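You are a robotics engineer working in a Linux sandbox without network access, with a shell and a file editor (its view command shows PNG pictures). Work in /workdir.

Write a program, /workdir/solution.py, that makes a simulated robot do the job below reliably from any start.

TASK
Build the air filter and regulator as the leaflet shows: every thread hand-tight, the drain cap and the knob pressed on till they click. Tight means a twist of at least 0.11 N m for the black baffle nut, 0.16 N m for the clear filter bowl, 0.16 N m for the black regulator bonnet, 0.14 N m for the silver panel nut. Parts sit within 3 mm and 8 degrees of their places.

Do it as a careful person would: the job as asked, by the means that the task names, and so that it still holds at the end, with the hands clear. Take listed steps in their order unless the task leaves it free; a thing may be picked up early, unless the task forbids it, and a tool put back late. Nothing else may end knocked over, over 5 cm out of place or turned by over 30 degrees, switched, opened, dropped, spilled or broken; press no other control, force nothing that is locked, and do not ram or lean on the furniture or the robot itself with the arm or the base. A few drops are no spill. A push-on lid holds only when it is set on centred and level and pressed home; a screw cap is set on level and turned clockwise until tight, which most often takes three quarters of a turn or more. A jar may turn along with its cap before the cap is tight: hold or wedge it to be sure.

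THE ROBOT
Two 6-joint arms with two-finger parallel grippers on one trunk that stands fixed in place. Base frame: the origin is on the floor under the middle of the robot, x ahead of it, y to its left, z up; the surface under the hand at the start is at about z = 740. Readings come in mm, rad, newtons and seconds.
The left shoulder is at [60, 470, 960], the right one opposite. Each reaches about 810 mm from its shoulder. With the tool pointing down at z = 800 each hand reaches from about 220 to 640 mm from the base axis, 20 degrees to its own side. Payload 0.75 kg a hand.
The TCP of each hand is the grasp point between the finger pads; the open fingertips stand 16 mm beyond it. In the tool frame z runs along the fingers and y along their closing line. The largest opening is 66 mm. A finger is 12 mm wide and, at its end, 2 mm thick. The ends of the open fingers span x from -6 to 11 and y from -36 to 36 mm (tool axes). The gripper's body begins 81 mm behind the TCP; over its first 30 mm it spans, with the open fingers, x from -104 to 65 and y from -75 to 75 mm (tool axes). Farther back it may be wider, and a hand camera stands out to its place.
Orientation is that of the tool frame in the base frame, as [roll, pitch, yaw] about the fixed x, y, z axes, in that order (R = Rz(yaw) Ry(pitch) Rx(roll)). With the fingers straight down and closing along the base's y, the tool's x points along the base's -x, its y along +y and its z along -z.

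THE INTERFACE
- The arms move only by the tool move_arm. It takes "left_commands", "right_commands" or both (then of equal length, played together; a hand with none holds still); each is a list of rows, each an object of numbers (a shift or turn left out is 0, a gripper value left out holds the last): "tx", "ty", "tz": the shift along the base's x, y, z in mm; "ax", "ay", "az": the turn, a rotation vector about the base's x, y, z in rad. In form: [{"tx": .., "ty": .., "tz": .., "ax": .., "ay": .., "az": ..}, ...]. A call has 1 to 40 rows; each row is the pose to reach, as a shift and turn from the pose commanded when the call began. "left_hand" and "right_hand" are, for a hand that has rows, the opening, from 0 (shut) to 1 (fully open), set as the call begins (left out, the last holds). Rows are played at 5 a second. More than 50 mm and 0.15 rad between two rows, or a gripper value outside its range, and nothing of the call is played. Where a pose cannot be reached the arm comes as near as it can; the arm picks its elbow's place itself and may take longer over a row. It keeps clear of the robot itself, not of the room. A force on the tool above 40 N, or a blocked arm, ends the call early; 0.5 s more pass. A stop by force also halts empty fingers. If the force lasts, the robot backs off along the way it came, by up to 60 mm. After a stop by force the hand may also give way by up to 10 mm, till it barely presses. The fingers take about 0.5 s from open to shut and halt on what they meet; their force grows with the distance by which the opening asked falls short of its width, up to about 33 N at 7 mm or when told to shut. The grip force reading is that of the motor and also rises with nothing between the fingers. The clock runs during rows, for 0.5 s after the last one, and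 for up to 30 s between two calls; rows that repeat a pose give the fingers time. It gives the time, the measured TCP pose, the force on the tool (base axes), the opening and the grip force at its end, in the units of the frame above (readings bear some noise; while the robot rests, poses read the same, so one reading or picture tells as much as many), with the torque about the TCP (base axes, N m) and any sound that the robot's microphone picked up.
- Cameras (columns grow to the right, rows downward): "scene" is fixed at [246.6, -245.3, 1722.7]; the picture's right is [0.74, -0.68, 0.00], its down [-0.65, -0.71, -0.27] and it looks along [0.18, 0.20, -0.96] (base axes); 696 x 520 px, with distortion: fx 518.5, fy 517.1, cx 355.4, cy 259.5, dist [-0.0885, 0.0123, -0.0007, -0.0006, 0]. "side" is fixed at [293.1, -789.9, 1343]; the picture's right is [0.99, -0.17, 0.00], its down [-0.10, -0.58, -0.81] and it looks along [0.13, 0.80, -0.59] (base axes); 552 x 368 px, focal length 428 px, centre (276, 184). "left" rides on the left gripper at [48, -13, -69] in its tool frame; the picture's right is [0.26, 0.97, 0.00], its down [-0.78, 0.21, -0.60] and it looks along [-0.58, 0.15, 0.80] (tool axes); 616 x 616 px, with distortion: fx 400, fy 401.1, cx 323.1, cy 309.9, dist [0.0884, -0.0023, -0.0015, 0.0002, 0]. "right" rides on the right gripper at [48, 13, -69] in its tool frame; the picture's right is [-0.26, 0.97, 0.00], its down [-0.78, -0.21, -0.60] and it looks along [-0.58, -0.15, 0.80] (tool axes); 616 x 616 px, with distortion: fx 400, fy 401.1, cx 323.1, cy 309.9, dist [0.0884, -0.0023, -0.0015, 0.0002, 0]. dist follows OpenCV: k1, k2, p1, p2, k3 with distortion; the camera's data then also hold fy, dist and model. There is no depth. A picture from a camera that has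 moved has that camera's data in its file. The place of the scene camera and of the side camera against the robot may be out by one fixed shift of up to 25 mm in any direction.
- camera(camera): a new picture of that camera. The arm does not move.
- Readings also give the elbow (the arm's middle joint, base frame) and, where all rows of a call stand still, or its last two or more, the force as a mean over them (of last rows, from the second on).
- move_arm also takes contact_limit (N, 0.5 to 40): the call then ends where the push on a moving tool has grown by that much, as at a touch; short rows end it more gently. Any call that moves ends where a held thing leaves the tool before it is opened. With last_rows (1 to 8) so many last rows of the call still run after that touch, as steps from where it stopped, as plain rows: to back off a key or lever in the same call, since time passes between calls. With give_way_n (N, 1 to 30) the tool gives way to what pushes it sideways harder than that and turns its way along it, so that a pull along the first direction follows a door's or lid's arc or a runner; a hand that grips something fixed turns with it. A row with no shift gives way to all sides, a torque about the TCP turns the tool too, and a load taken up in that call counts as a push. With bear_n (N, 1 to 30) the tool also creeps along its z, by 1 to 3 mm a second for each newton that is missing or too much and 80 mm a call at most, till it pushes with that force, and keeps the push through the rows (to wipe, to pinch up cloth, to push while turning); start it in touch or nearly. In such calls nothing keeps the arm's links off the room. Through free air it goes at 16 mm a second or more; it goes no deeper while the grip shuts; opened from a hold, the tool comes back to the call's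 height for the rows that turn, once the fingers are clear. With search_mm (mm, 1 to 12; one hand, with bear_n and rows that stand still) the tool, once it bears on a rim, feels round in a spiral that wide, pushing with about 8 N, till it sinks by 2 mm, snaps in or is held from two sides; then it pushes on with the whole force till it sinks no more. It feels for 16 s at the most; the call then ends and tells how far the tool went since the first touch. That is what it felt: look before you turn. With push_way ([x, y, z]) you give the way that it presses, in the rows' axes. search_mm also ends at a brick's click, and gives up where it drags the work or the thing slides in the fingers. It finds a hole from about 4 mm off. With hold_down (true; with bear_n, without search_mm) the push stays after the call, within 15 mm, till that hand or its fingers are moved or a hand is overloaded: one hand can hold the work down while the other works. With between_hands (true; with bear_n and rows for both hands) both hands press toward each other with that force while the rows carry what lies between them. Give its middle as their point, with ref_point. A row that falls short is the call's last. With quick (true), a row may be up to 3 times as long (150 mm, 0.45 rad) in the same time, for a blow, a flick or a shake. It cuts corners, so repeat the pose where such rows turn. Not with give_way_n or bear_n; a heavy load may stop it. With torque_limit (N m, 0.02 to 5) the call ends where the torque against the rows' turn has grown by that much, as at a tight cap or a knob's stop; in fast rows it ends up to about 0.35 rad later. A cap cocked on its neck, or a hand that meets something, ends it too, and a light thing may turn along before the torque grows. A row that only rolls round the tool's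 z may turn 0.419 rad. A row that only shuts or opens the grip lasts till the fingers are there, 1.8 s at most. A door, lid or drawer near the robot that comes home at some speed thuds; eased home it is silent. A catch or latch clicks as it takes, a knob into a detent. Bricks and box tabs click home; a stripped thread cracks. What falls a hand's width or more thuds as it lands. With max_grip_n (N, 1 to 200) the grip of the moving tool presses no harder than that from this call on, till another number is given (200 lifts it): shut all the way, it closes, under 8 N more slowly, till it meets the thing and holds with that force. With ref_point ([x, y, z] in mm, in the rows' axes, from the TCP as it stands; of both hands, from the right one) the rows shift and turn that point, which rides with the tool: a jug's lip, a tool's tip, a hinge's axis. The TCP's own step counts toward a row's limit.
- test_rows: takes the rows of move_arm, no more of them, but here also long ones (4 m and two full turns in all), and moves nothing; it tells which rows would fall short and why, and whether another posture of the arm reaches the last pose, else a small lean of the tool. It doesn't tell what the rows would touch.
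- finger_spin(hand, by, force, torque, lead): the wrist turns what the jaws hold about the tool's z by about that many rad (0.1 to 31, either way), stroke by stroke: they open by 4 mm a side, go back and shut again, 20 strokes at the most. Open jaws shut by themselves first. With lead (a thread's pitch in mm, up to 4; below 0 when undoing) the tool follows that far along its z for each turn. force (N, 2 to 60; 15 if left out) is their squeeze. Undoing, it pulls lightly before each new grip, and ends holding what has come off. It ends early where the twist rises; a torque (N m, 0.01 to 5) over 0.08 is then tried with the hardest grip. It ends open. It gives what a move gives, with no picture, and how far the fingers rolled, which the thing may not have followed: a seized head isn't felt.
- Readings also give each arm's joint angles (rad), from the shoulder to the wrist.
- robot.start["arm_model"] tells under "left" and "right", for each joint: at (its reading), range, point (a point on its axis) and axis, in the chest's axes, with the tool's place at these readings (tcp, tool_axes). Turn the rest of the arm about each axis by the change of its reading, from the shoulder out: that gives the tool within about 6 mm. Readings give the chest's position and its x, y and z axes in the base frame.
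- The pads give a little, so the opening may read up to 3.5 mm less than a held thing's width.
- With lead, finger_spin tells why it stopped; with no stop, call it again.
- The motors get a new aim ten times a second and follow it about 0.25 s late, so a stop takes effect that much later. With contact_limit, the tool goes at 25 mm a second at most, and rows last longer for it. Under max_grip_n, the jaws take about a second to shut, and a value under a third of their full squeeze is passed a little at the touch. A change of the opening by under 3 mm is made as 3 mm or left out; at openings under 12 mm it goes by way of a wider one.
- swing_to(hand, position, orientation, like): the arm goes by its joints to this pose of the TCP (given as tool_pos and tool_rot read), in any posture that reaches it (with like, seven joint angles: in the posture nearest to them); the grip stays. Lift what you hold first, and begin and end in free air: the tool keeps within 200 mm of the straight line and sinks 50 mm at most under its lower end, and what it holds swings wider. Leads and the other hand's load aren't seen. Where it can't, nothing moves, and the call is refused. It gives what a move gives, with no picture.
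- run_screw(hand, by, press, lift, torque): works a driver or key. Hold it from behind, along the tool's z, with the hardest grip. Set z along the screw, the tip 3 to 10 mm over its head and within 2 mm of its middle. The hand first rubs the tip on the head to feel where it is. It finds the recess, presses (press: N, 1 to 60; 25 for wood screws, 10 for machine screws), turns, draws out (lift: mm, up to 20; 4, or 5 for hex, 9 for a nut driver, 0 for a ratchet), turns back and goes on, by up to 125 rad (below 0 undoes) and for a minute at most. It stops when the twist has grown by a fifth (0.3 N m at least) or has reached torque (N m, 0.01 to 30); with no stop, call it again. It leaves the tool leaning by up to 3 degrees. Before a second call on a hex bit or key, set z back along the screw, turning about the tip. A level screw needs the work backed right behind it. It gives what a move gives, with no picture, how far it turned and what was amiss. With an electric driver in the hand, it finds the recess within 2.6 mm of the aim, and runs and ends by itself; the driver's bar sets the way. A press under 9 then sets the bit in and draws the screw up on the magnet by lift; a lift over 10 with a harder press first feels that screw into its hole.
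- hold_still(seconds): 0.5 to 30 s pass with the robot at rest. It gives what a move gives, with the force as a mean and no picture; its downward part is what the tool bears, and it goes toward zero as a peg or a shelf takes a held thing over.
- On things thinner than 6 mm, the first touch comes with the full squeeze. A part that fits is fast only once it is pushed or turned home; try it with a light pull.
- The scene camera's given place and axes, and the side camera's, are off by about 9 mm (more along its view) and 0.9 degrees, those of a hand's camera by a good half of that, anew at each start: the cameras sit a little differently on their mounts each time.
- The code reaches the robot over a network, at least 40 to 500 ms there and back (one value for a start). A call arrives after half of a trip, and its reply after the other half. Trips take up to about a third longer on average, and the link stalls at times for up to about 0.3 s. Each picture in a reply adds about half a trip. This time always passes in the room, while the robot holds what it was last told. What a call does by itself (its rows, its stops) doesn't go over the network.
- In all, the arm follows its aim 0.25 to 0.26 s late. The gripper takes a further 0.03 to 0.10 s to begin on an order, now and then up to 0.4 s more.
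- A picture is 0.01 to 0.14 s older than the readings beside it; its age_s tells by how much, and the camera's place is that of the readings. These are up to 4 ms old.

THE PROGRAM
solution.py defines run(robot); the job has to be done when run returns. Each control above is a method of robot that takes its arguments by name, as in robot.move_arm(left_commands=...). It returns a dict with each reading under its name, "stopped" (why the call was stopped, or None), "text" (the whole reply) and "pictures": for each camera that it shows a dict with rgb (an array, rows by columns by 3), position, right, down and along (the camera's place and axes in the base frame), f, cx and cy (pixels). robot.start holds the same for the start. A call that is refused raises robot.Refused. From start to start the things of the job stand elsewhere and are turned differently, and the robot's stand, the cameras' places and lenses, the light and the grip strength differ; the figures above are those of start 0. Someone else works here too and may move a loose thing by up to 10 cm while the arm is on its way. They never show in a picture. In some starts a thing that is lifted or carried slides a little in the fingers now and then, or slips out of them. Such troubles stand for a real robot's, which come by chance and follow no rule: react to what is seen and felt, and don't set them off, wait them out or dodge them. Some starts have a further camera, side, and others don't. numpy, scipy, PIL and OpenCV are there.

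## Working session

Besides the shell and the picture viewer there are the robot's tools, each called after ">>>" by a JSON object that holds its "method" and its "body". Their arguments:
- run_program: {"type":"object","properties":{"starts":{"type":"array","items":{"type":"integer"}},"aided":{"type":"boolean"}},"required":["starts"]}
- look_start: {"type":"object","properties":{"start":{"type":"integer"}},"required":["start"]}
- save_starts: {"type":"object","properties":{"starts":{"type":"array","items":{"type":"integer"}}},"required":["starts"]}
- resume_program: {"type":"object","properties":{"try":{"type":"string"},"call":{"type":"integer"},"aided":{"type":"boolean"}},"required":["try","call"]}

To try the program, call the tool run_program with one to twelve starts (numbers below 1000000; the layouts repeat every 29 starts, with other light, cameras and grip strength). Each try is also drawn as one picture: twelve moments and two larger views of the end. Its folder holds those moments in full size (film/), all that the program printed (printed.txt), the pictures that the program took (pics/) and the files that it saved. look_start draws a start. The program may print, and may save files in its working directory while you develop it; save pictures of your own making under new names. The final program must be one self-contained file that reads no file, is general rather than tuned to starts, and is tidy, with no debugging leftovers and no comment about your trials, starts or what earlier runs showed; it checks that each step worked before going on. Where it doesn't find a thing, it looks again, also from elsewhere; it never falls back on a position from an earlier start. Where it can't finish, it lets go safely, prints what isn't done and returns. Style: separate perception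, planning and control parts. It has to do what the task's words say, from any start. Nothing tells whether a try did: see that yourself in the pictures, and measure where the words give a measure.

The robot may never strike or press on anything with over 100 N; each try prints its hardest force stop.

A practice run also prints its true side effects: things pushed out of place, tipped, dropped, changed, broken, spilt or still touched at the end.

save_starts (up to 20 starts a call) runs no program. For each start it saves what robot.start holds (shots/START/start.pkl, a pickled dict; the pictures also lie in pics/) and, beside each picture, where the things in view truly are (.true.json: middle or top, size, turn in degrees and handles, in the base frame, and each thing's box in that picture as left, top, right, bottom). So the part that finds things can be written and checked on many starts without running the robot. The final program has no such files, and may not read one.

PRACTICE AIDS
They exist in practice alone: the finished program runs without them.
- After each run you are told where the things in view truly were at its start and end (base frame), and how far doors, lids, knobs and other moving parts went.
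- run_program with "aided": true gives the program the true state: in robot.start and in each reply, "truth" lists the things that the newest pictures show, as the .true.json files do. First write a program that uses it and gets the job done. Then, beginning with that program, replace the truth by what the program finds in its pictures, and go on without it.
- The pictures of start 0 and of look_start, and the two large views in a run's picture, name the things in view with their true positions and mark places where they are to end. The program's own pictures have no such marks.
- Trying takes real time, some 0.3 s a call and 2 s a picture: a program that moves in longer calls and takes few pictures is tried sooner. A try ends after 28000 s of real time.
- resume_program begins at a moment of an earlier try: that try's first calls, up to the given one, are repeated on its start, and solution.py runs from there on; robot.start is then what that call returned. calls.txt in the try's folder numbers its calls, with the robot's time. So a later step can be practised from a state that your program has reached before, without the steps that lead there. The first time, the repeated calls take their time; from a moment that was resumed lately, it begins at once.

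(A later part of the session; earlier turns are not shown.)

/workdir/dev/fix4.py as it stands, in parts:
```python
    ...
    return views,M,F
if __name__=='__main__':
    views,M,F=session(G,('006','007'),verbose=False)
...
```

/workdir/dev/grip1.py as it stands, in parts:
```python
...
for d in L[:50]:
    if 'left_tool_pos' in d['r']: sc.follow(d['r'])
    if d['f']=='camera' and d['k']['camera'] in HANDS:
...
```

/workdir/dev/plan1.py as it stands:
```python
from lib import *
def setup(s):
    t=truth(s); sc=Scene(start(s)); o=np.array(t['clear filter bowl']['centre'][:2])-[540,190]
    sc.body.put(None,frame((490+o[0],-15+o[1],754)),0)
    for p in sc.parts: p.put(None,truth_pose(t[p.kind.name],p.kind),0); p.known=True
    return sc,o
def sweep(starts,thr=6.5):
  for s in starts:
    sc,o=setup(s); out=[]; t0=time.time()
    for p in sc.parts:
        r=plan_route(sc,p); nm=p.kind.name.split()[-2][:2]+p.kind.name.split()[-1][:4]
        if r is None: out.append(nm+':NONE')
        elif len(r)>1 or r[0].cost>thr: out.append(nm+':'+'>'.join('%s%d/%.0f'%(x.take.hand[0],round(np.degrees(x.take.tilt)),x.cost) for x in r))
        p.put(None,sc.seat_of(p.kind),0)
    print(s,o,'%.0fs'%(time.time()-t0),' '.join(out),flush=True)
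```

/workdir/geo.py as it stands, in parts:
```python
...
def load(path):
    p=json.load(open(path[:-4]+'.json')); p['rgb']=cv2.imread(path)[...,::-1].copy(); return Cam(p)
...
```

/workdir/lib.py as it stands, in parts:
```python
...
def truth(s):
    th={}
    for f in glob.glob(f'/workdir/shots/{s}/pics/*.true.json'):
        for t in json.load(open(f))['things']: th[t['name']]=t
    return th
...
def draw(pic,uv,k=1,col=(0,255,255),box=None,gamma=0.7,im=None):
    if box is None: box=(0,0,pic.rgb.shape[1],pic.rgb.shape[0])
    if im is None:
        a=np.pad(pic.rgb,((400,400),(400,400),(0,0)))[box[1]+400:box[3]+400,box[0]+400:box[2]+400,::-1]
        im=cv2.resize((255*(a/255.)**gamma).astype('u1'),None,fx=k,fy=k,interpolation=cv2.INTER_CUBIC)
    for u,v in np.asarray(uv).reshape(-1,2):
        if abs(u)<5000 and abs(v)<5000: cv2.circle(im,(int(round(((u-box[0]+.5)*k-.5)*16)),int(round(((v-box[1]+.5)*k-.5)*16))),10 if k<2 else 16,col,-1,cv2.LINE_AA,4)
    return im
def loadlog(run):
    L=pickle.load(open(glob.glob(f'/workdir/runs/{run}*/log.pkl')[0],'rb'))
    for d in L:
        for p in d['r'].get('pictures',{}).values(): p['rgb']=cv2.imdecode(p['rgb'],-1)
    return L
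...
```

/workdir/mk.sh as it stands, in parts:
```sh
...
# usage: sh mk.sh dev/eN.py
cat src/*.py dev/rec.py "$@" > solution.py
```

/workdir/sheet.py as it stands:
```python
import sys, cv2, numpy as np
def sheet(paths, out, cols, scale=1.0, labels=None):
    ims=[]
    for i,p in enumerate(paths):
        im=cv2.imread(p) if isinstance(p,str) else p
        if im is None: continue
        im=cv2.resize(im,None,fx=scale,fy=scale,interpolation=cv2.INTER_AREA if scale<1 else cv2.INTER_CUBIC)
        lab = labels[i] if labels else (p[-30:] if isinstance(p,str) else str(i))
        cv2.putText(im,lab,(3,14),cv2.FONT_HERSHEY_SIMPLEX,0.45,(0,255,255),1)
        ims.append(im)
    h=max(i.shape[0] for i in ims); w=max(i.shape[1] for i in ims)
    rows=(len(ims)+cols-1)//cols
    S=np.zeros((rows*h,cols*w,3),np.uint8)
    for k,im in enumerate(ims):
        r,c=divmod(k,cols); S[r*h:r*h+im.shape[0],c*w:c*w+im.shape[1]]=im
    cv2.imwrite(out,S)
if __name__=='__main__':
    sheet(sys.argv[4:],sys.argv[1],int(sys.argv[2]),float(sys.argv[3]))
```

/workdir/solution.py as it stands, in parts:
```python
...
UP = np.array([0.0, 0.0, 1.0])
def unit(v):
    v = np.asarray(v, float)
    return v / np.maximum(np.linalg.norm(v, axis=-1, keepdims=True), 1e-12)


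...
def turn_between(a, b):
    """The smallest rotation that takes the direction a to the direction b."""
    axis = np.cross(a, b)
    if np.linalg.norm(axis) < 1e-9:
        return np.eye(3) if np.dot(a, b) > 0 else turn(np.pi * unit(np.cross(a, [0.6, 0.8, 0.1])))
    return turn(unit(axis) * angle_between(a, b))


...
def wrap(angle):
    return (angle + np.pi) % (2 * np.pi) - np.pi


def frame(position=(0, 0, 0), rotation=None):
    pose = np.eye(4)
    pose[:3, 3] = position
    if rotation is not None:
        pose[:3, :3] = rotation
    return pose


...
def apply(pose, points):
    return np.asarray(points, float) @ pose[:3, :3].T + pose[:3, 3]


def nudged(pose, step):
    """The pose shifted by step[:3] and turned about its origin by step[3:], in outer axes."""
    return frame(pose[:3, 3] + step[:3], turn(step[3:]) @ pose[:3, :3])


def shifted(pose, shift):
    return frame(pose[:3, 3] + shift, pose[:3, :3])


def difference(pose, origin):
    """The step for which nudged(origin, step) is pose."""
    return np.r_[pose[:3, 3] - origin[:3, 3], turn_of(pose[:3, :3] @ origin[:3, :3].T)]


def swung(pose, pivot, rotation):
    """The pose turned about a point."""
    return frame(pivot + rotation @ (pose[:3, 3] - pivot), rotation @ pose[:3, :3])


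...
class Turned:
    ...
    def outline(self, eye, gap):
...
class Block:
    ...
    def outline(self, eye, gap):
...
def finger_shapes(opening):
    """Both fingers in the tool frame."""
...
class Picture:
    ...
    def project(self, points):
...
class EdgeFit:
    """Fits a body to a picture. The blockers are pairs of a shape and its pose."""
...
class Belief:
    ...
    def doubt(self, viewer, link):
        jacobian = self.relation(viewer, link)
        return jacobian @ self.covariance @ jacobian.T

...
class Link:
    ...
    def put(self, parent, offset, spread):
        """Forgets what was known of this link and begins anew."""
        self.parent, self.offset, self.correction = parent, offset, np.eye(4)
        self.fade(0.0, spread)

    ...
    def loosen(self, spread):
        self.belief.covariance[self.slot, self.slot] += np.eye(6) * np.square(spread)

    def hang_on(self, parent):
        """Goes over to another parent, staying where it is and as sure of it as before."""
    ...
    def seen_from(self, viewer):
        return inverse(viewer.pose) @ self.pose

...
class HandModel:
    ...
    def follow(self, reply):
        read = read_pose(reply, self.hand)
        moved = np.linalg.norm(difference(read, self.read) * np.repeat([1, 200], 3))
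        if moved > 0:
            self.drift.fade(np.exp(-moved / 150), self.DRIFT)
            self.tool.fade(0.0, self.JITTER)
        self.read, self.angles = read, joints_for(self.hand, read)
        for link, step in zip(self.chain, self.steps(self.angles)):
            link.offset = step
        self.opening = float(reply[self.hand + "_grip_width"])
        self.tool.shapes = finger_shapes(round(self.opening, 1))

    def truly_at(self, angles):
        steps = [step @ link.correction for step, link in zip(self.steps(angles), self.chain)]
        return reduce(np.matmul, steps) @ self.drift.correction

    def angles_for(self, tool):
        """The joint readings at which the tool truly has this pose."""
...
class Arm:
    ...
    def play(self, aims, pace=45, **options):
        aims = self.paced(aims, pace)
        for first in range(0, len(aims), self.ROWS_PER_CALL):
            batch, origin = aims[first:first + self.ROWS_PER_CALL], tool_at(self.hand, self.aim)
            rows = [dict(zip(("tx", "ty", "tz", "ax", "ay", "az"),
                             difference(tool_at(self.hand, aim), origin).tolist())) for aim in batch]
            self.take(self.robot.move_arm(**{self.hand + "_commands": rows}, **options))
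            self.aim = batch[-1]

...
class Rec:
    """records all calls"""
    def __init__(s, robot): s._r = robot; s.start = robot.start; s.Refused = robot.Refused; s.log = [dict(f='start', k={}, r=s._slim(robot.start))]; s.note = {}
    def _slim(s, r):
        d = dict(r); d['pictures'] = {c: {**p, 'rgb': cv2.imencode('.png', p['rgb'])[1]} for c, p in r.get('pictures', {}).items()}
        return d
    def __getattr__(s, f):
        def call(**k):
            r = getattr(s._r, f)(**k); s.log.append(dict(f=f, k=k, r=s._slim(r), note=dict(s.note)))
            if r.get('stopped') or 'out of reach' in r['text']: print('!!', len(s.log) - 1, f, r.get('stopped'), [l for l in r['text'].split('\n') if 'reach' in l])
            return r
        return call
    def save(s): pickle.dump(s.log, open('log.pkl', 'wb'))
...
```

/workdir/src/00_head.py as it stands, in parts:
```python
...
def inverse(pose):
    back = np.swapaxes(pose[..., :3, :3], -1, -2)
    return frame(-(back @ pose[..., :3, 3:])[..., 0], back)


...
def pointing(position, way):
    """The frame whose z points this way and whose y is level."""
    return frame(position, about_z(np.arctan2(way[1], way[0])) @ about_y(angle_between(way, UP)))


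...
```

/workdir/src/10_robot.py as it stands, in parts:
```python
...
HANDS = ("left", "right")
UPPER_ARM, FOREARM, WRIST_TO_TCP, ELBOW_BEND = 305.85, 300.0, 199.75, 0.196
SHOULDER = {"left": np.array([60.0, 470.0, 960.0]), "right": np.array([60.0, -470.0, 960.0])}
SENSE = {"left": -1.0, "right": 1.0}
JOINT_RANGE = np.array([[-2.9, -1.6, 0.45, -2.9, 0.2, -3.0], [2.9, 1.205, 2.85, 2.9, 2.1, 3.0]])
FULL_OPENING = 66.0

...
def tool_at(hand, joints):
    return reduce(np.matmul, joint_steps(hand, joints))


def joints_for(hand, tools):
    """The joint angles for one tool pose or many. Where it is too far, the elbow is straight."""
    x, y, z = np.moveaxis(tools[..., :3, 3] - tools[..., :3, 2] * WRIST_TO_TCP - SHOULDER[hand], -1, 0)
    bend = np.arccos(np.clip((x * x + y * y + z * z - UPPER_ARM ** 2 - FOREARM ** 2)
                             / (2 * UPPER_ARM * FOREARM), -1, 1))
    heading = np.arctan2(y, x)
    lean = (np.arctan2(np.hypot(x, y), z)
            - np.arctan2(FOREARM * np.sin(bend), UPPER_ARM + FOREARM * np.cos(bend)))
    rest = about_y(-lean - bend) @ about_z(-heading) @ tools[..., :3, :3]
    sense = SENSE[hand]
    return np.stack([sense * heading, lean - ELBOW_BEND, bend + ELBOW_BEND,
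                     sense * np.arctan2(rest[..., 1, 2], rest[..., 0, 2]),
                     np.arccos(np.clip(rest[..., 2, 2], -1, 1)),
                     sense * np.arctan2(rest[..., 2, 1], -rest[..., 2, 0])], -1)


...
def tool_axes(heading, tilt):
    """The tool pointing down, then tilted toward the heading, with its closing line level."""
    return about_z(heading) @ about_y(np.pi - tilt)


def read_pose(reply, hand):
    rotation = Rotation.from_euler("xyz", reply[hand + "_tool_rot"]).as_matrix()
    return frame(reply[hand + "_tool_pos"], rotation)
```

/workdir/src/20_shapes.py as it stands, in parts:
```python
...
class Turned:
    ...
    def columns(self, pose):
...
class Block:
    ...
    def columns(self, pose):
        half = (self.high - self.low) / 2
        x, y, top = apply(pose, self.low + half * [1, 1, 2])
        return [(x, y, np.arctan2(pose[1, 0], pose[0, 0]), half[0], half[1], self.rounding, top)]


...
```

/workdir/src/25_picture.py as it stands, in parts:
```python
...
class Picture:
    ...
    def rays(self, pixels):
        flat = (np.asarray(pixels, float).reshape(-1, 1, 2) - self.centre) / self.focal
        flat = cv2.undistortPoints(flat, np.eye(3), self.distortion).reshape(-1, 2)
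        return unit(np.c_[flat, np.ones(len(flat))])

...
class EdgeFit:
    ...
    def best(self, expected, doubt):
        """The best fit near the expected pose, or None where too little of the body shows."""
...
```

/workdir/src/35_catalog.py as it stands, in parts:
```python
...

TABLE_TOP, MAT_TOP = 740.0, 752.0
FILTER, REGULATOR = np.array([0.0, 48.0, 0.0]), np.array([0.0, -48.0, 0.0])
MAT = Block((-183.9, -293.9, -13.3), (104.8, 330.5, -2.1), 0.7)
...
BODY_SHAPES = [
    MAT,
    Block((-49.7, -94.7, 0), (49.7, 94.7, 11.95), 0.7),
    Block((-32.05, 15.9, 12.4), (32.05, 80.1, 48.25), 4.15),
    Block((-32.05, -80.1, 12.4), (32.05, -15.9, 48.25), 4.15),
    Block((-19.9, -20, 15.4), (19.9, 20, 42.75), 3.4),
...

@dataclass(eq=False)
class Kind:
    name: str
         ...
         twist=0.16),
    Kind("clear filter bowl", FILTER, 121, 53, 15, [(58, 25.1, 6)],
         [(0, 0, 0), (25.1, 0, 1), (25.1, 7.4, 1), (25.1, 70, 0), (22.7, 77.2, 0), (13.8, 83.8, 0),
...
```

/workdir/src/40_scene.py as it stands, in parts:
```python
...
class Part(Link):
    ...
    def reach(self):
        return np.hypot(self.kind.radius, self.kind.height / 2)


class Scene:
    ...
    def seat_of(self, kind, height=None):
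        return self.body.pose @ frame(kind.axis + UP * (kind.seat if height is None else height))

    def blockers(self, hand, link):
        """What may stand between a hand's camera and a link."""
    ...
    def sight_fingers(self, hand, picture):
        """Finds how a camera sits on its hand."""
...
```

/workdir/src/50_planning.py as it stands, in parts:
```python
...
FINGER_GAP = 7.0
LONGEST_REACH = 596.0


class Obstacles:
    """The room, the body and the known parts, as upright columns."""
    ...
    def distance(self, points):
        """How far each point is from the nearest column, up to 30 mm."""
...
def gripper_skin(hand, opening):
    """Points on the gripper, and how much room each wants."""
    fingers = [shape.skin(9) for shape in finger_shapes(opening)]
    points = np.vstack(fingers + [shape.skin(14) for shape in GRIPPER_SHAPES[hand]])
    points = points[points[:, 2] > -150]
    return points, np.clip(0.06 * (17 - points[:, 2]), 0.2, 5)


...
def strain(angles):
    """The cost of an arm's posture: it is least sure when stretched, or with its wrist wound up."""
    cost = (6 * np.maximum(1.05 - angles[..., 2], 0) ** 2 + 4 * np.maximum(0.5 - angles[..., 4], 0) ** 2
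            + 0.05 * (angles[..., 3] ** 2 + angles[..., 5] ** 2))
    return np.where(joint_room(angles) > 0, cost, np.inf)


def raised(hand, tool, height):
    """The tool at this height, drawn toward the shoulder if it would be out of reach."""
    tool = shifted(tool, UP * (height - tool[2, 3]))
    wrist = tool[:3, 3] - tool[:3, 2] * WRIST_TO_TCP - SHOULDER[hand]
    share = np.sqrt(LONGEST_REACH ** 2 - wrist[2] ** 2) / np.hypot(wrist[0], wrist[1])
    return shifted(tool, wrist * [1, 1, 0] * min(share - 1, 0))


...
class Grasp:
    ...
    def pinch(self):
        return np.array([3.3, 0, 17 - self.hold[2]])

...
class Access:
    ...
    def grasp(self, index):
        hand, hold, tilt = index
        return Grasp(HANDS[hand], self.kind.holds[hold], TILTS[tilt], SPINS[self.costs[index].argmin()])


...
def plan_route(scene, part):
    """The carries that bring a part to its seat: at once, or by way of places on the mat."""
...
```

```bash
cd /workdir
python3 - <<'E'
p='/workdir/src/10_robot.py'; s=open(p).read()
s=s.replace("JOINT_RANGE = np.array([[-2.9, -1.6, 0.45,","JOINT_RANGE = np.array([[-2.9, -1.6, 0.5,")
s=s.replace('''    """The joint angles for one tool pose or many. Where it is too far, the elbow is straight."""''','''    """The joint angles for one tool pose or many. Where it is too far, the arm stretches toward it."""''')
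s=s.replace("/ (2 * UPPER_ARM * FOREARM), -1, 1))","/ (2 * UPPER_ARM * FOREARM), -1, np.cos(LEAST_BEND)))")
s=s.replace("FULL_OPENING = 66.0","LEAST_BEND = 0.3\nFULL_OPENING = 66.0")
open(p,'w').write(s)
p='/workdir/src/50_planning.py'; s=open(p).read()
a=s.index('def raised('); b=s.index('@dataclass\nclass Grasp')
s=s[:a]+s[b:]
s=s.replace("LONGEST_REACH = 596.0\n","")
s=s.replace('''    cost = (6 * np.maximum(1.05 - angles[..., 2], 0) ** 2 + 4''','''    cost = (6 * np.maximum(1.1 - angles[..., 2], 0) ** 2 + 4''')
s+='''

def cruise_height(scene, held):
    """The height of the tool at which it, and what it holds, pass over everything."""
    top = max([scene.body.pose[2, 3] + STUD_TOP] + [
        column[-1] for part in scene.parts if part.known and part is not held
        for column in part.kind.shape.columns(part.pose)])
    return top + 45 + (0 if held is None else np.linalg.norm(held.seen_from(held.parent)[:3, 3]))


def flight(model, goal, height):
    """Joint angles that take a tool straight up to the height, across, and straight down to the goal."""
    def climb(tool):
        rise = max(height - tool[2, 3], 0)
        return shifted(tool, np.outer(np.linspace(0, rise, int(rise / 25) + 2), UP))

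    up, down = climb(model.tool.pose), climb(goal)[::-1]
    ends = model.angles_for(np.array([up[-1], down[0]]))
    across = model.truly_at(np.linspace(*ends, int(np.abs(ends[1] - ends[0]).max() / 0.12) + 2))
    across[:, 2, 3] = np.maximum(across[:, 2, 3], np.linspace(*across[[0, -1], 2, 3], len(across)))
    poses = np.concatenate([up, across, down])
    moves = np.r_[False, np.abs(np.diff(poses, axis=0)).max((1, 2)) > 0.02]
    return np.clip(model.angles_for(poses[moves] if moves.any() else poses[-1:]), *JOINT_RANGE)


def plan_view(scene, hand, point, distance, elevation, heading=None):
    """A tool pose from which its camera sees a point above the fingers, as near to the wish as may be."""
    model, obstacles = scene.hands[hand], Obstacles(scene)
    outward = np.arctan2(*(point - SHOULDER[hand])[1::-1])
    wish = outward if heading is None else heading
    far, tilt, spin = (grid.ravel() for grid in np.meshgrid(
        distance * np.array([1, 1.15, 1.35, 1.7]), np.radians(np.arange(-25, 66, 5)),
        outward + np.radians(np.arange(-70, 71, 10))))
    camera = model.camera.seen_from(model.tool)
    sight = camera[:3, :3] @ unit([-0.1 * SENSE[hand] * 0, -0.36, 1])
    tools = frame(point, tool_axes(spin, tilt)) @ frame(-camera[:3, 3] - np.outer(far, sight))
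    steepness = np.arcsin(-(tools[:, :3, :3] @ sight)[:, 2])
    cost = (0.3 * strain(model.angles_for(tools)) + 8 * (steepness - elevation) ** 2
            + 2 * wrap(spin - wish) ** 2 + 3 * (far / distance - 1))
    order = np.argsort(cost)[:120]
    points, _ = gripper_skin(hand, round(FULL_OPENING))
    for index in order[np.isfinite(cost[order])]:
        if obstacles.distance(apply(tools[index], points)).min() > 22:
            return tools[index]
    return None
'''
s=s.replace("unit([-0.1 * SENSE[hand] * 0, -0.36, 1])","unit([0, -0.36, 1])")
open(p,'w').write(s)
p='/workdir/src/35_catalog.py'; s=open(p).read()
s=s.replace("TABLE_TOP, MAT_TOP = 740.0, 752.0","TABLE_TOP, MAT_TOP = 740.0, 752.0\nSTUD_TOP = 116.2")
open(p,'w').write(s)
E
cat > src/60_control.py <<'E'


# =====================================================================================
# Control: the arms
# =====================================================================================

class Setback(Exception):
    """A step did not go as planned."""


def usual_lags(angles):
    """How far each joint rests from its aim after falling, and after rising."""
    out = (UPPER_ARM * np.sin(angles[1] + ELBOW_BEND) + FOREARM * np.sin(angles[1] + angles[2])) / 1000
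    return np.array([[3, 8 + 73 * out, 13.5, 3, 3.5, 3.2], [-2.4, -9 + 28 * out, 0, -3, -2.5, -3]]) / 1000


class Arm:
    """Moves a hand to true poses. Each joint trails its aim by a lag that depends on the way
    it last moved, so the aim is led by that much, and the lags are learnt as it goes."""

    ROWS_PER_CALL = 20

    def __init__(self, robot, scene, hand):
        self.robot, self.scene, self.hand, self.model = robot, scene, hand, scene.hands[hand]
        self.learnt = np.zeros((2, 6))
        self.aim, self.reply, self.held = None, robot.start, None

    @property
    def pose(self):
        return self.model.tool.pose

    def take(self, reply):
        self.reply = reply
        self.scene.follow(reply)

    def look(self):
        return Picture(self.robot.camera(camera=self.hand)["pictures"][self.hand])

    def swing(self, angles):
        """Goes through free air to these angles, after which the aim is known exactly."""
        tool = tool_at(self.hand, angles)
        place = {"position": tool[:3, 3].round(1).tolist(),
                 "orientation": Rotation.from_matrix(tool[:3, :3]).as_euler("xyz").round(3).tolist()}
        self.take(self.robot.swing_to(hand=self.hand, like=np.insert(angles, 2, 0).tolist(), **place))
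        rotation = Rotation.from_euler("xyz", place["orientation"]).as_matrix()
        self.aim = joints_for(self.hand, frame(place["position"], rotation))

    def paced(self, aims, pace):
        """The aims with more in between, so that no row is too long."""
        rows, last = [], self.aim
        for aim in aims:
            for count in range(1, 200):
                between = np.linspace(last, aim, count + 1)
                tools = tool_at(self.hand, between)
                steps = np.array([difference(*pair) for pair in zip(tools[1:], tools)])
                if (np.linalg.norm(steps.reshape(-1, 2, 3), axis=2) < [pace, 0.14]).all():
                    break
            rows.extend(between[1:])
            last = aim
        return rows

    def play(self, aims, pace=45, **options):
        aims = self.paced(aims, pace)
        for first in range(0, len(aims), self.ROWS_PER_CALL):
            batch, origin = aims[first:first + self.ROWS_PER_CALL], tool_at(self.hand, self.aim)
            rows = [dict(zip(("tx", "ty", "tz", "ax", "ay", "az"),
                             difference(tool_at(self.hand, aim), origin).tolist())) for aim in batch]
            self.take(self.robot.move_arm(**{self.hand + "_commands": rows}, **options))
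            self.aim = batch[-1]

    def follow(self, path, rest=2, pace=45, free=True):
        """Leads the joints along a path of angles."""
        last, joints = self.model.angles, np.arange(6)
        lag, rising, asked, aims = last - self.aim, np.zeros(6, int), np.zeros(6, bool), []
        for angles in path:
            moving = np.abs(angles - last) > 3e-4
            rising, asked = np.where(moving, angles > last, rising), asked | moving
            wanted = np.where(asked, (usual_lags(angles) + self.learnt)[rising, joints], lag)
            if np.abs(wanted - lag).max() > 0.012:
                aims.append(last - lag - 0.8 * (wanted - lag))
            lag, last = wanted, np.where(moving, angles, last)
            aims.append(last - lag)
        self.play(aims + aims[-1:] * rest, pace)
        if free and rest:
            self.learnt[rising, joints] += 0.25 * asked * np.clip(self.model.angles - last, -0.01, 0.01)

    def slide(self, goal, stride=20.0, **how):
        """Moves the tool in a straight line."""
        start = self.pose
        step = difference(goal, start)
        count = int(max(np.linalg.norm(step[:3]) / stride, np.linalg.norm(step[3:]) / 0.12)) + 1
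        line = np.array([nudged(start, step * share) for share in np.arange(1, count + 1) / count])
        self.follow(self.model.angles_for(line), **how)

    def fly(self, goal):
        self.follow(flight(self.model, goal, cruise_height(self.scene, self.held)))

    def park(self):
        if np.linalg.norm(self.pose[:3, 3] - parking(self.hand)[:3, 3]) > 40:
            self.fly(parking(self.hand))

    def set_fingers(self, opening, force=200):
        self.play([self.aim] * (7 if opening == 0 else 3),
                  **{self.hand + "_hand": float(opening / FULL_OPENING), "max_grip_n": force})
E
cat >> src/50_planning.py <<'E'


def parking(hand):
    return frame(SHOULDER[hand] + [230, 90 * SENSE[hand], 60], tool_axes(0.35 * SENSE[hand], 0.2))


def aligned(tool, part, goal):
    """Where a tool must be for a part, which now has this pose with it, to stand at the goal."""
    tool = swung(tool, part[:3, 3], turn_between(part[:3, 2], goal[:3, 2]))
    return shifted(tool, goal[:3, 3] - part[:3, 3])
E
cat > src/70_job.py <<'E'


# =====================================================================================
# The job
# =====================================================================================

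class Job:
    def __init__(self, robot):
        self.robot, self.scene = robot, Scene(robot.start)
        self.arms = {hand: Arm(robot, self.scene, hand) for hand in HANDS}

    def other(self, arm):
        return next(other for other in self.arms.values() if other is not arm)

    def look(self, arm, *parts):
        """Takes a picture and says, for each of these parts, whether it showed as expected."""
        picture = arm.look()
        self.scene.sight(arm.hand, picture, self.scene.body, 0.6)
        return [self.scene.sight(arm.hand, picture, part) is not None for part in parts]

    def pick(self, part, grasp):
        arm, model = self.arms[grasp.hand], self.scene.hands[grasp.hand]
        self.other(arm).park()
        arm.set_fingers(grasp.opening)
        over = max(column[-1] for column in part.kind.shape.columns(part.pose)) - apply(part.pose, UP * grasp.hold[0])[2]
        arm.fly(shifted(part.pose @ grasp.tool, UP * (over + 35)))
        seen = self.look(arm, part)
        arm.slide(shifted(part.pose @ grasp.tool, UP * (over + 12)))
        seen += self.look(arm, part)
        if not any(seen):
            raise Setback("it is not where it was")
        arm.slide(shifted(part.pose @ grasp.tool, UP * 4), stride=8)
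        self.look(arm, part)
        arm.slide(part.pose @ grasp.tool)
        self.trace("pick", difference(arm.pose, part.pose @ grasp.tool))
        arm.set_fingers(0, part.kind.squeeze)
        self.trace("width", model.opening, grasp.width, arm.reply[arm.hand + "_grasp_force"])
        self.scene.pinched(arm.hand, part, grasp.pinch)
        arm.held, before = part, part.seen_from(model.tool)
        arm.slide(shifted(arm.pose, UP * 25), stride=8)
        seen = self.look(arm, part)
        self.trace("held", seen, difference(part.seen_from(model.tool), before))

    def bring(self, arm, goal, **how):
        arm.slide(aligned(arm.pose, arm.held.pose, goal), **how)

    def release(self, arm, grasp):
        part = arm.held
        part.hang_on(self.scene.room)
        part.loosen((0.7, 0.7, 1.5, 0.02, 0.02, 0))
        arm.set_fingers(grasp.opening)
        arm.held = None

    def insert(self, part, grasp):
        arm, kind, scene = self.arms[grasp.hand], part.kind, self.scene
        helper = self.other(arm)
        hover = scene.seat_of(kind, kind.entry + 22)
        tool = hover @ grasp.tool
        arm.fly(aligned(tool, tool @ part.seen_from(arm.model.tool), hover))
        self.look(arm, part)
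        across = grasp.spin - SENSE[arm.hand] * np.pi / 2
        view = plan_view(scene, helper.hand, scene.seat_of(kind, kind.entry)[:3, 3], 230, 0.35, across)
        helper.set_fingers(FULL_OPENING)
        helper.fly(view)
        self.look(helper, part)
        for above in (9, 3):
            self.bring(arm, scene.seat_of(kind, kind.entry + above))
            seen = self.look(arm, part) + self.look(helper, part)
            self.trace("at", above, seen, self.off(part))
        for height in np.r_[np.arange(kind.entry - 4, kind.seat, -12), kind.seat - 3]:
            self.bring(arm, scene.seat_of(kind, height), stride=3, free=False)
            self.trace("down", height, self.off(part), arm.reply[arm.hand + "_ft_force"])
            if self.off(part)[2] > height + 3:
                break
        self.look(arm, part), self.look(helper, part)
        self.trace("end", self.off(part))
        self.release(arm, grasp)
        arm.slide(shifted(arm.pose, UP * 30), stride=8)
        seen = self.look(arm, part) + self.look(helper, part)
        self.trace("left", seen, self.off(part))

    def off(self, part):
        pose = part.seen_from(self.scene.body)
        return np.r_[pose[:3, 3] - part.kind.axis, np.degrees(pose[:2, 2])]
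E
cat >> src/40_scene.py <<'E'

    def pinched(self, hand, part, point):
        """The fingers have shut on a part: they centre it, and it may have swung between them."""
        model = self.hands[hand]
        pose = part.seen_from(model.tool)
        axis = unit(pose[:3, 2] * [1, 0, 1])
        middle = pose[:3, 3] + pose[:3, 2] * (point - pose[:3, 3]) @ pose[:3, 2] if False else None
        height = (point - pose[:3, 3]) @ pose[:3, 2]
        middle = apply(pose, UP * height) * [1, 0, 1]
        model.pinch.put(model.tool, frame(middle), (1.0, 0.5, 1.0, 0.02, 0.05, 0.02))
        part.put(model.pinch, frame(-axis * height, turn_between(pose[:3, 2], axis) @ pose[:3, :3]), 0)
E
sed -i '/if False else None/d' src/40_scene.py
cat > dev/rec.py <<'E'


# ---- dev only ----
import pickle, time, re, glob
np.set_printoptions(suppress=True, linewidth=200, precision=1)
class Rec:
    """records all calls"""
    def __init__(s, robot): s._r = robot; s.start = robot.start; s.Refused = robot.Refused; s.log = [dict(f='start', k={}, r=s._slim(robot.start))]; s.note = {}; s.base = 0; s.checks = {}
    def _slim(s, r):
        d = dict(r); d['pictures'] = {c: {**p, 'rgb': cv2.imencode('.png', p['rgb'])[1]} for c, p in r.get('pictures', {}).items()}
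        return d
    def n(s): return s.base + len(s.log) - 1
    def __getattr__(s, f):
        def call(**k):
            r = getattr(s._r, f)(**k); s.log.append(dict(f=f, k=k, r=s._slim(r), note=dict(s.note), n=s.n() + 1, fits=[]))
            odd = [l for l in r['text'].split('\n') if not re.match(r'(left|right)[_ ]|time_s|chest|truth', l) and l.strip()] if f != 'camera' else []
            if r.get('stopped') or odd: print('!!', s.n(), f, r.get('stopped'), str(odd)[:300])
            return r
        return call
    def save(s): pickle.dump(s.log, open('log.pkl', 'wb')); pickle.dump(s.checks, open('checks.pkl', 'wb'))
def truth_pose(t, kind):
    a, b = np.radians(t['yaw']), np.radians(t['tilt'])
    up = np.array([np.cos(a) * np.sin(b), np.sin(a) * np.sin(b), np.cos(b)])
    return pointing(np.array(t['centre']) - up * kind.height / 2, up)
def _fmt(x):
    if isinstance(x, np.ndarray) and x.shape == (6,): x = x * np.repeat([1, 57.3], 3)
    return str(np.round(x, 1)) if isinstance(x, (float, np.floating)) else str(x)
def _trace(self, *a): print(' ', self.robot.n(), *map(_fmt, a))
Job.trace = _trace
REC = []
_fit = Scene.fit
def _logged_fit(self, hand, picture, link):
    cam = self.hands[hand].camera; before = link.seen_from(cam); s = _fit(self, hand, picture, link)
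    if REC and 'fits' in REC[0].log[-1]:
        f = EdgeFit(picture, link.shapes, self.blockers(hand, link)); pose = before if s is None else s.pose
        REC[0].log[-1]['fits'].append(dict(name=link.kind.name if isinstance(link, Part) else 'body', before=before, pose=pose, doubt=self.belief.doubt(cam, link),
            support=s and s.support, surprise=s and s.surprise, px=picture.project(apply(pose, f.outline(pose)[:, 0])), state=get_state(REC[1]) if isinstance(link, Part) and False else None,
            camera=cam.pose, parts=[p.pose if p.known else None for p in self.parts], body=self.body.pose, tools={h: (m.tool.pose, m.opening) for h, m in self.hands.items()}))
    return s
Scene.fit = _logged_fit
def get_state(job):
    B = job.scene.belief; ix = {id(l): i for i, l in enumerate(B.links)}
    plain = lambda o, skip=(): {k: v for k, v in vars(o).items() if isinstance(v, (bool, int, float, str, np.ndarray, type(None))) and k not in skip}
    return pickle.loads(pickle.dumps(dict(cov=B.covariance, links=[(ix.get(id(l.parent)), plain(l, ('parent',))) for l in B.links],
        hands={h: plain(m) for h, m in job.scene.hands.items()}, arms={h: (plain(a, ('held',)), ix.get(id(a.held))) for h, a in job.arms.items()})))
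def set_state(job, st):
    B = job.scene.belief; B.covariance = st['cov']
    for l, (p, d) in zip(B.links, st['links']): l.parent = None if p is None else B.links[p]; vars(l).update(d)
    for h, m in job.scene.hands.items(): vars(m).update(st['hands'][h]); m.tool.shapes = finger_shapes(round(m.opening, 1))
    for h, a in job.arms.items(): vars(a).update(st['arms'][h][0]); i = st['arms'][h][1]; a.held = None if i is None else B.links[i]
def check(job, name):
    r = job.robot; r.checks[name] = (r.n(), get_state(job), r.first); print('CHECK', name, r.n())
def begin(robot, resume=None):
    robot = Rec(robot); robot.first = robot.log[0]['r']
    if resume:
        n, st, first = pickle.load(open(glob.glob('/workdir/runs/%s*/checks.pkl' % resume[0])[0], 'rb'))[resume[1]]
        now = robot.start; robot.first = first
        robot.start = {**first, 'pictures': {c: {**p, 'rgb': cv2.imdecode(p['rgb'], -1)} for c, p in first['pictures'].items()}}
    job = Job(robot); REC[:] = [robot, job]
    if resume:
        set_state(job, st); robot.base = n
        if 'left_tool_pos' in now:
            print('resumed', [np.abs(difference(read_pose(now, h), job.scene.hands[h].read)).max().round(2) for h in HANDS]); job.scene.follow(now)
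    return job
def aided_survey(job):
    sc, robot = job.scene, job.robot
    for h, arm in job.arms.items():
        ok = sc.sight_fingers(h, Picture(robot.start['pictures'][h]))
        arm.swing(joints_for(h, parking(h)))
        if not ok: print('fingers', h, sc.sight_fingers(h, arm.look()))
    T = {t['name']: t for t in robot.start['truth']}
    T.update({t['name']: t for t in robot.camera(camera='scene')['truth']})
    o = np.array(T['clear filter bowl']['centre'][:2]) - [540, 190]
    sc.body.put(None, frame((490 + o[0], -15 + o[1], 754)), (5, 5, 0.3, .001, .001, .01))
    for p in sc.parts:
        t = T[p.kind.name]; p.known = True
        p.put(sc.room, truth_pose(t, p.kind), (2, 2, .4, .004, .004, 0) if t['tilt'] == 0 else (2, 2, 2, .06, .06, 0))
    for h, arm in job.arms.items():
        job.other(arm).park()
        for dist, el, dh in ((300, 1.0, 0), (220, .5, .5), (220, .6, -.5)):
            pt = apply(sc.body.pose, UP * 50); arm.fly(plan_view(sc, h, pt, dist, el, np.arctan2(*(pt - SHOULDER[h])[1::-1]) + dh)); job.look(arm)
E
cat > dev/e7.py <<'E'
RESUME=None
def run(robot):
    job=begin(robot,RESUME)
    try: go(job)
    finally: job.robot.save()
def go(job):
    if not RESUME: aided_survey(job)
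    for i,p in enumerate(job.scene.parts[:7]):
        if RESUME and i<RESUME[1]: continue
        check(job,i); r=plan_route(job.scene,p); t=r[0]
        print(p.kind.name,len(r),t.take.hand,np.degrees([t.take.tilt,t.take.spin,t.leave.spin]))
        job.pick(p,t.take); job.insert(p,t.leave)
    check(job,7)
E
sh mk.sh dev/e7.py; cat > dev/fake.py <<'E'
# kinematic stand-in for the robot, to catch coding slips
from lib import *
class Fake:
    Refused=type('Refused',(Exception,),{})
    def __init__(s,n):
        s.start=start(n); s.start['truth']=list(truth(n).values()); s.T={h:read_pose(s.start,h) for h in HANDS}; s.op={h:66. for h in HANDS}; s.calls=0; s.rows=0
    def rep(s):
        r=dict(text='',stopped=None,time_s=0); s.calls+=1
        for h in HANDS: r.update({h+'_tool_pos':s.T[h][:3,3],h+'_tool_rot':Rotation.from_matrix(s.T[h][:3,:3]).as_euler('xyz'),h+'_grip_width':s.op[h],h+'_grasp_force':0.,h+'_ft_force':[0,0,0],h+'_wrist_torque':[0,0,0]})
        return r
    def camera(s,camera): return dict(text='',pictures={camera:s.start['pictures'][camera]},truth=s.start['truth'])
    def swing_to(s,hand,position,orientation,like): s.T[hand]=frame(position,Rotation.from_euler('xyz',orientation).as_matrix()); return s.rep()
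    def move_arm(s,**k):
        for h in HANDS:
            if h+'_commands' in k: s.T[h]=nudged(s.T[h],np.array(list(k[h+'_commands'][-1].values()))); s.rows+=len(k[h+'_commands'])
            if h+'_hand' in k: s.op[h]=66*k[h+'_hand']
        return s.rep()
os.makedirs('/tmp/f',exist_ok=True); src=open('solution.py').read(); os.chdir('/tmp/f'); G={'__name__':'__main__'}; exec(compile(src,'solution.py','exec'),G)
G['Scene'].sight=lambda *a,**k:True
f=Fake(0); G['run'](f); print(f.calls,f.rows)
E
python3 - < dev/fake.py 2>&1 | grep -v '^ ' | tail -20
```

```text
CHECK 0 18
small valve spring 1 right [  5. 200.  40.]
CHECK 1 50
red bowl seal 1 right [20. 50. 50.]
CHECK 2 82
brass poppet 1 right [  5. 220.  40.]
CHECK 3 114
white swirl vane 1 left [ 30.   0. 310.]
CHECK 4 150
white valve seat 1 right [ 5. 20. 40.]
CHECK 5 183
bronze filter element 1 left [ 30.  20. 310.]
CHECK 6 219
black diaphragm 1 right [10.  0. 40.]
CHECK 7 252
147 1131
```

>>> {"method": "run_program", "body": {"starts": [0], "aided": true}}

```text
start 0: the program crashed; ended at 46 s after 23 calls; force stops 0; side effects: none; picture: runs/011_start0/film.png
truly, at the start (base frame, mm): red bowl seal middle [345.0, 70.0, 761.0], turned -90.0 degrees; white swirl vane middle [345.0, 150.0, 758.0], turned -90.0 degrees; bronze filter element middle [345.0, 225.0, 768.0], turned -90.0 degrees; black bowl guard middle [465.0, 225.0, 782.0], turned -90.0 degrees; small valve spring middle [379.0, -295.0, 763.0], turned -123.0 degrees; brass poppet middle [414.0, -179.0, 767.0], turned 104.0 degrees; white valve seat middle [345.0, -350.0, 763.0], turned -90.0 degrees; black diaphragm middle [285.0, -377.0, 755.0], turned -58.0 degrees; green main spring middle [308.0, -112.0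, 768.0], turned 42.0 degrees; steel spring button middle [562.0, -354.0, 759.0], turned 127.0 degrees; black baffle nut middle [423.0, 87.0, 759.0], turned -124.0 degrees; clear filter bowl middle [540.0, 140.0, 800.0], turned -90.0 degrees; orange drain cap middle [430.0, 145.0, 759.0], turned -90.0 degrees; black regulator bonnet middle [499.0, -386.0, 778.0], turned -69.0 degrees; silver panel nut middle [631.0, -289.0, 745.0], turned -159.0 degrees; blue adjusting knob middle [587.0, -120.0, 767.0], turned -140.0 degrees
truly, at the end (base frame, mm): red bowl seal middle [345.0, 70.0, 761.0], turned -90.0 degrees; white swirl vane middle [345.0, 150.0, 758.0], turned -90.0 degrees; bronze filter element middle [345.0, 225.0, 768.0], turned -90.0 degrees; black bowl guard middle [465.0, 225.0, 782.0], turned -90.0 degrees; small valve spring middle [372.0, -226.0, 763.0], turned -140.0 degrees; brass poppet middle [414.0, -179.0, 767.0], turned 104.0 degrees; white valve seat middle [345.0, -350.0, 763.0], turned -90.0 degrees; black diaphragm middle [285.0, -377.0, 755.0], turned -58.0 degrees; green main spring middle [308.0, -112.0, 768.0], turned 42.0 degrees; steel spring button middle [562.0, -354.0, 759.0], turned 127.0 degrees; black baffle nut middle [423.0, 87.0, 759.0], turned -124.0 degrees; clear filter bowl middle [540.0, 140.0, 800.0], turned -90.0 degrees; orange drain cap middle [430.0, 145.0, 759.0], turned -90.0 degrees; black regulator bonnet middle [499.0, -386.0, 778.0], turned -14.0 degrees; silver panel nut middle [631.0, -289.0, 745.0], turned -159.0 degrees; blue adjusting knob middle [587.0, -120.0, 767.0], turned -140.0 degrees
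CHECK 0 18
small valve spring 1 right [  5. 200.  40.]
Traceback (most recent call last):
  File "solution.py", line 1378, in run
    try: go(job)
         ~~^^^^^
  File "solution.py", line 1386, in go
    job.pick(p,t.take); job.insert(p,t.leave)
    ~~~~~~~~^^^^^^^^^^
  File "solution.py", line 1240, in pick
    raise Setback("it is not where it was")
<run_path>.Setback: it is not where it was
```

```bash
cd /workdir && cat >> lib.py <<'E'
def fitsheet(run,sel,k=1,half=None,cols=5,scale=1.,names=None):
    """sel: call numbers (or filter); crops about the fitted parts"""
    L=loadlog(run); ims=[]; lab=[]
    for d in L:
        if d['f']!='camera' or not (sel(d) if callable(sel) else d['n'] in sel): continue
        h=d['k']['camera']; pic=Picture(d['r']['pictures'][h]); F=[f for f in d['fits'] if f['name']!='body']
        box=None
        if half and F and len(F[-1]['px']): c=F[-1]['px'].mean(0).astype(int); box=(c[0]-half,c[1]-half,c[0]+half,c[1]+half)
        elif half: continue
        im=draw(pic,[],k,box=box)
        for f in d['fits']: im=draw(pic,f['px'],k,(0,255,255) if f['name']=='body' else (0,0,255),box,im=im)
        ims.append(im); lab.append('%d%s '%(d['n'],h[0])+' '.join('%s %.2f/%.0f'%(f['name'].split()[-1][:4],f['support'] or 0,f['surprise'] or 0) for f in d['fits']))
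    sheet(ims,'/workdir/v/a.png',cols,scale,lab)
E
python3 - <<'E'
from lib import *
fitsheet('011',lambda d:d['fits'],cols=4,scale=.65)
E
cat runs/011_start0/calls.txt | cut -c1-150
```

```text
1 2.1 s swing_to
2 3.8 s swing_to
3 3.9 s camera
4 7.1 s move_arm
5 7.2 s camera
6 10.9 s move_arm
7 10.9 s camera
8 15.8 s move_arm
9 18.0 s move_arm
10 18.0 s camera
11 22.1 s move_arm
12 24.9 s move_arm
13 24.9 s camera
14 29.6 s move_arm
15 29.7 s camera
16 34.6 s move_arm
17 37.3 s move_arm
18 37.4 s camera
19 39.3 s move_arm
20 43.9 s move_arm
21 44.0 s camera
22 45.5 s move_arm
23 45.5 s camera
```

View /workdir/v/a.png

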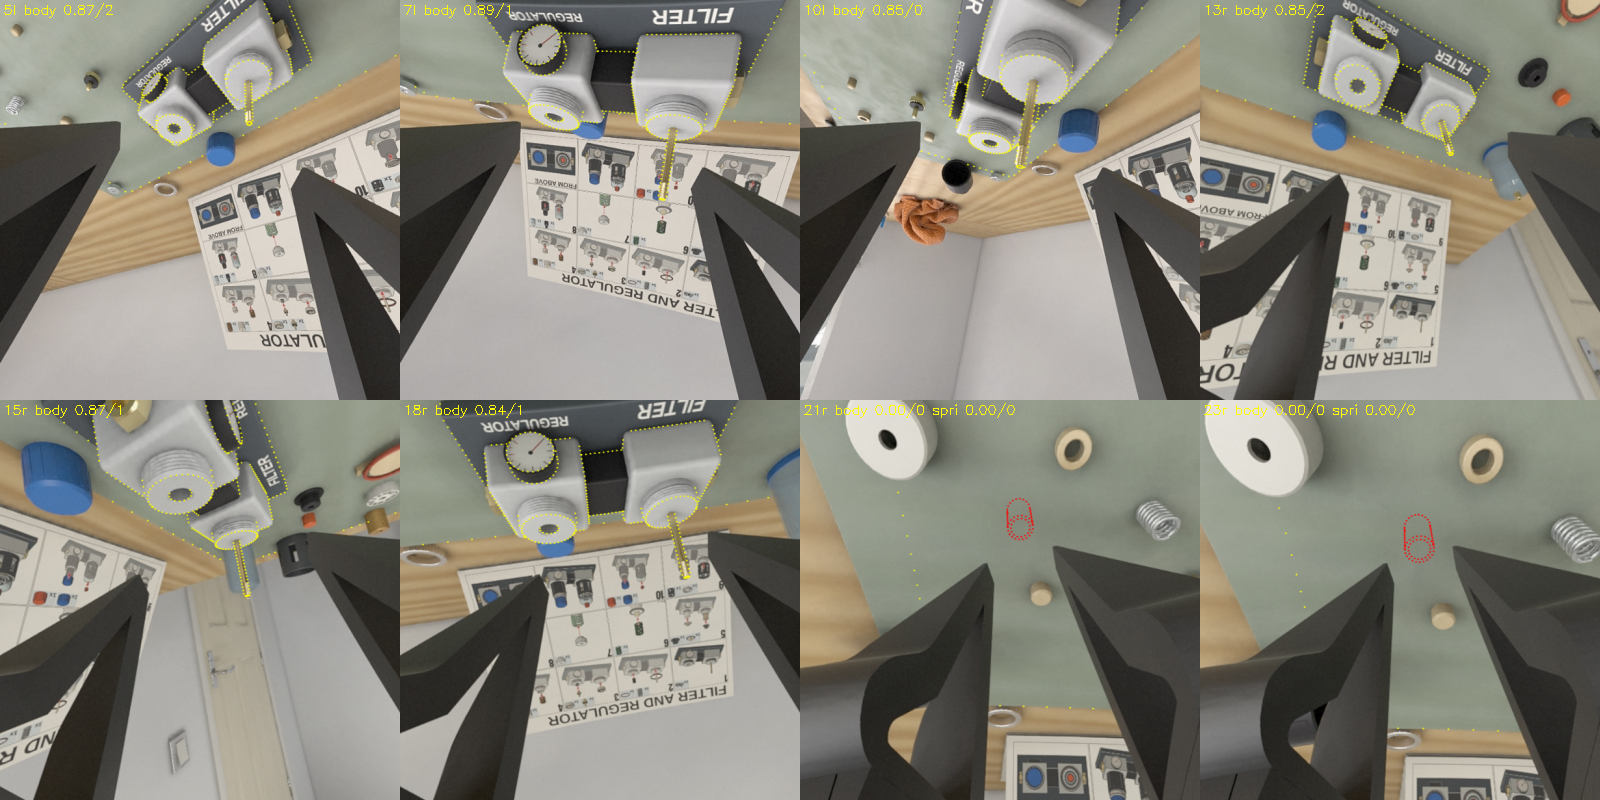

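View /workdir/runs/011_start0/film.png

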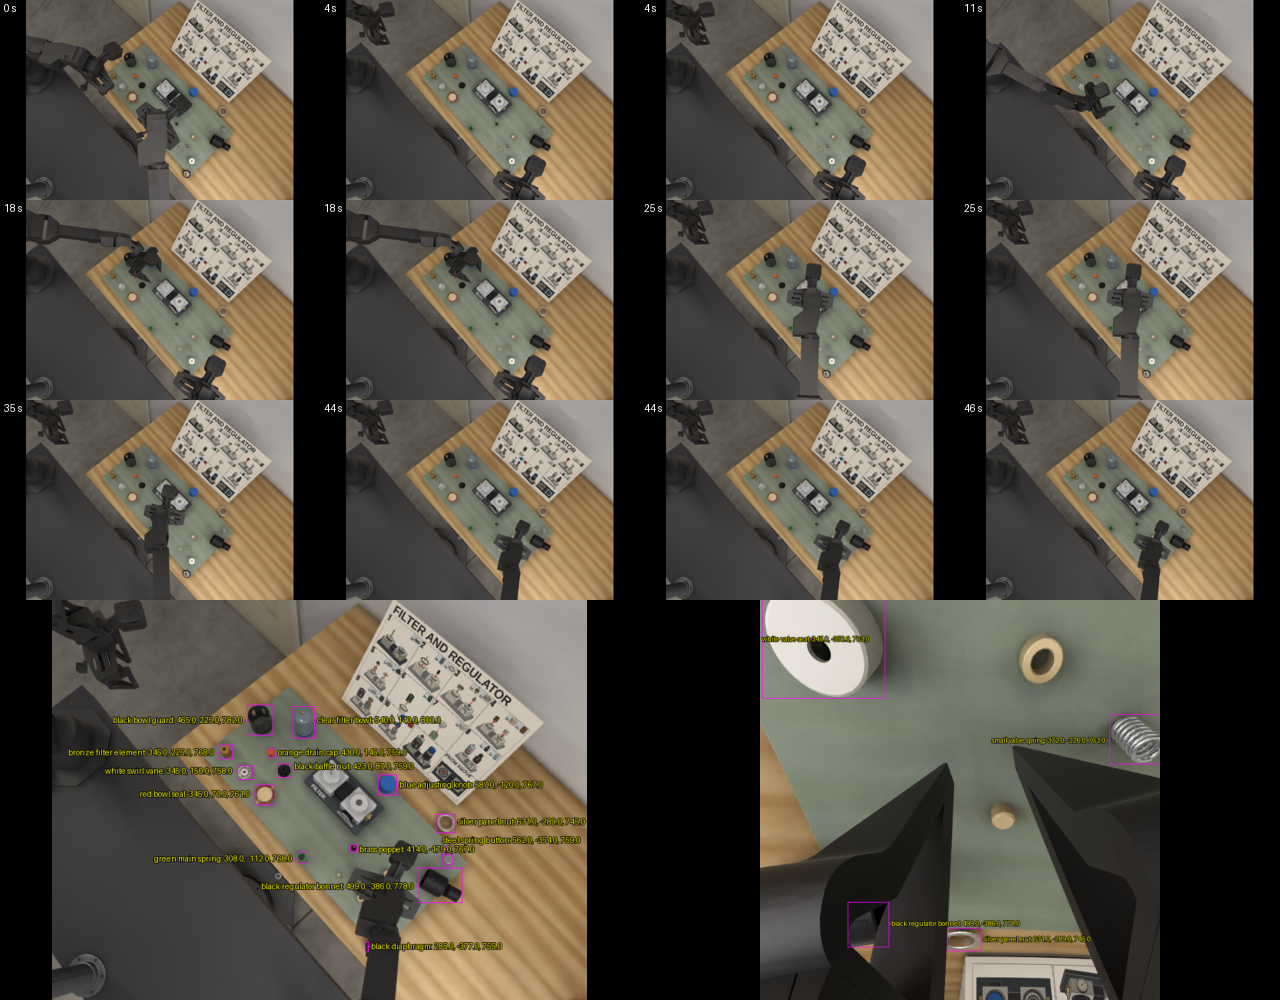

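```bash
cd /workdir && python3 - <<'E'
from lib import *
L=loadlog('011')
d=[d for d in L if d.get('n')==21][0]; f=d['fits'][0]; pic=Picture(d['r']['pictures']['right']); T=inverse(f['body'])@f['camera']
for u,v in ((32,100),(70,195)):
    r=T[:3,:3]@pic.rays([(u/.65,v/.65)])[0]; print(T[:3,3]+r*(-2.1-T[2,3])/r[2])
MAT.low[1]=-315
for s in range(40):
    S=start(s); pic=Picture(S['pictures']['scene']); back=inverse(pic.given_pose); t0=time.time()
    o=np.array(truth(s)['clear filter bowl']['centre'][:2])-[540,190]
    A=np.kron(np.eye(2),back[:3,:3]); doubt=A@np.diag(np.square([60,70,12,.015,.015,.04]))@A.T
    f=EdgeFit(pic,BODY_SHAPES).best(back@frame((500,0,754)),doubt); P=pic.given_pose@f.pose
    print(s,(P[:3,3]-[490+o[0],-15+o[1],754]).round(),'%.2f'%f.support,'%.1fs'%(time.time()-t0),end=' | ')
E
```

```text
[-109.95 -326.91   -2.1 ]
[ -46.65 -325.8    -2.1 ]
0 [-19.  -4.   2.] 0.61 0.2s | 1 [-25.  12.  -5.] 0.71 0.2s | 2 [  2.  39. -15.] 0.72 0.2s | 3 [-30. -22.  29.] 0.55 0.2s | 4 [  7. -15.  -7.] 0.76 0.2s | 5 [ 22.  -8. -12.] 0.66 0.2s | 6 [-18.  15. -11.] 0.71 0.2s | 7 [-23. -16.   9.] 0.53 0.2s | 8 [-18.  26.  -6.] 0.73 0.2s | 9 [ 12. -25.  12.] 0.70 0.2s | 10 [  8. -14.  -7.] 0.73 0.2s | 11 [ -3. -28.  -2.] 0.70 0.2s | 12 [13.  3. -8.] 0.65 0.2s | 13 [ -9. -26.  -2.] 0.59 0.2s | 14 [  3. -23.  -3.] 0.71 0.2s | 15 [  3. -23. -27.] 0.75 0.2s | 16 [ -3.  -2. -11.] 0.58 0.2s | 17 [-18. -14.  17.] 0.71 0.2s | 18 [8. 6. 2.] 0.71 0.2s | 19 [-10.   7. -23.] 0.71 0.2s | 20 [ -9. -10. -23.] 0.69 0.2s | 21 [-29. -16. -17.] 0.70 0.2s | 22 [ 16. -22.  -6.] 0.58 0.2s | 23 [  9. -16.   1.] 0.62 0.2s | 24 [26.  9. -5.] 0.61 0.2s | 25 [-22.   6. -12.] 0.73 0.2s | 26 [-28.  17. -12.] 0.71 0.2s | 27 [26. -4.  1.] 0.75 0.2s | 28 [18. -9.  6.] 0.76 0.2s | 29 [-14.  -9.  -3.]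 0.65 0.2s | 30 [-6. 17. -2.] 0.64 0.2s | 31 [-0. 11.  5.] 0.74 0.2s | 32 [-13.  -0.  -5.] 0.74 0.2s | 33 [ -7. -30.  10.] 0.61 0.2s | 34 [  5. -11.  -6.] 0.73 0.2s | 35 [ 28.   3. -11.] 0.72 0.2s | 36 [-16. -19. -11.] 0.73 0.2s | 37 [-1.  5. -8.] 0.77 0.2s | 38 [  9. -13.  -3.] 0.75 0.2s | 39 [16. 12. -2.] 0.77 0.2s | 
```

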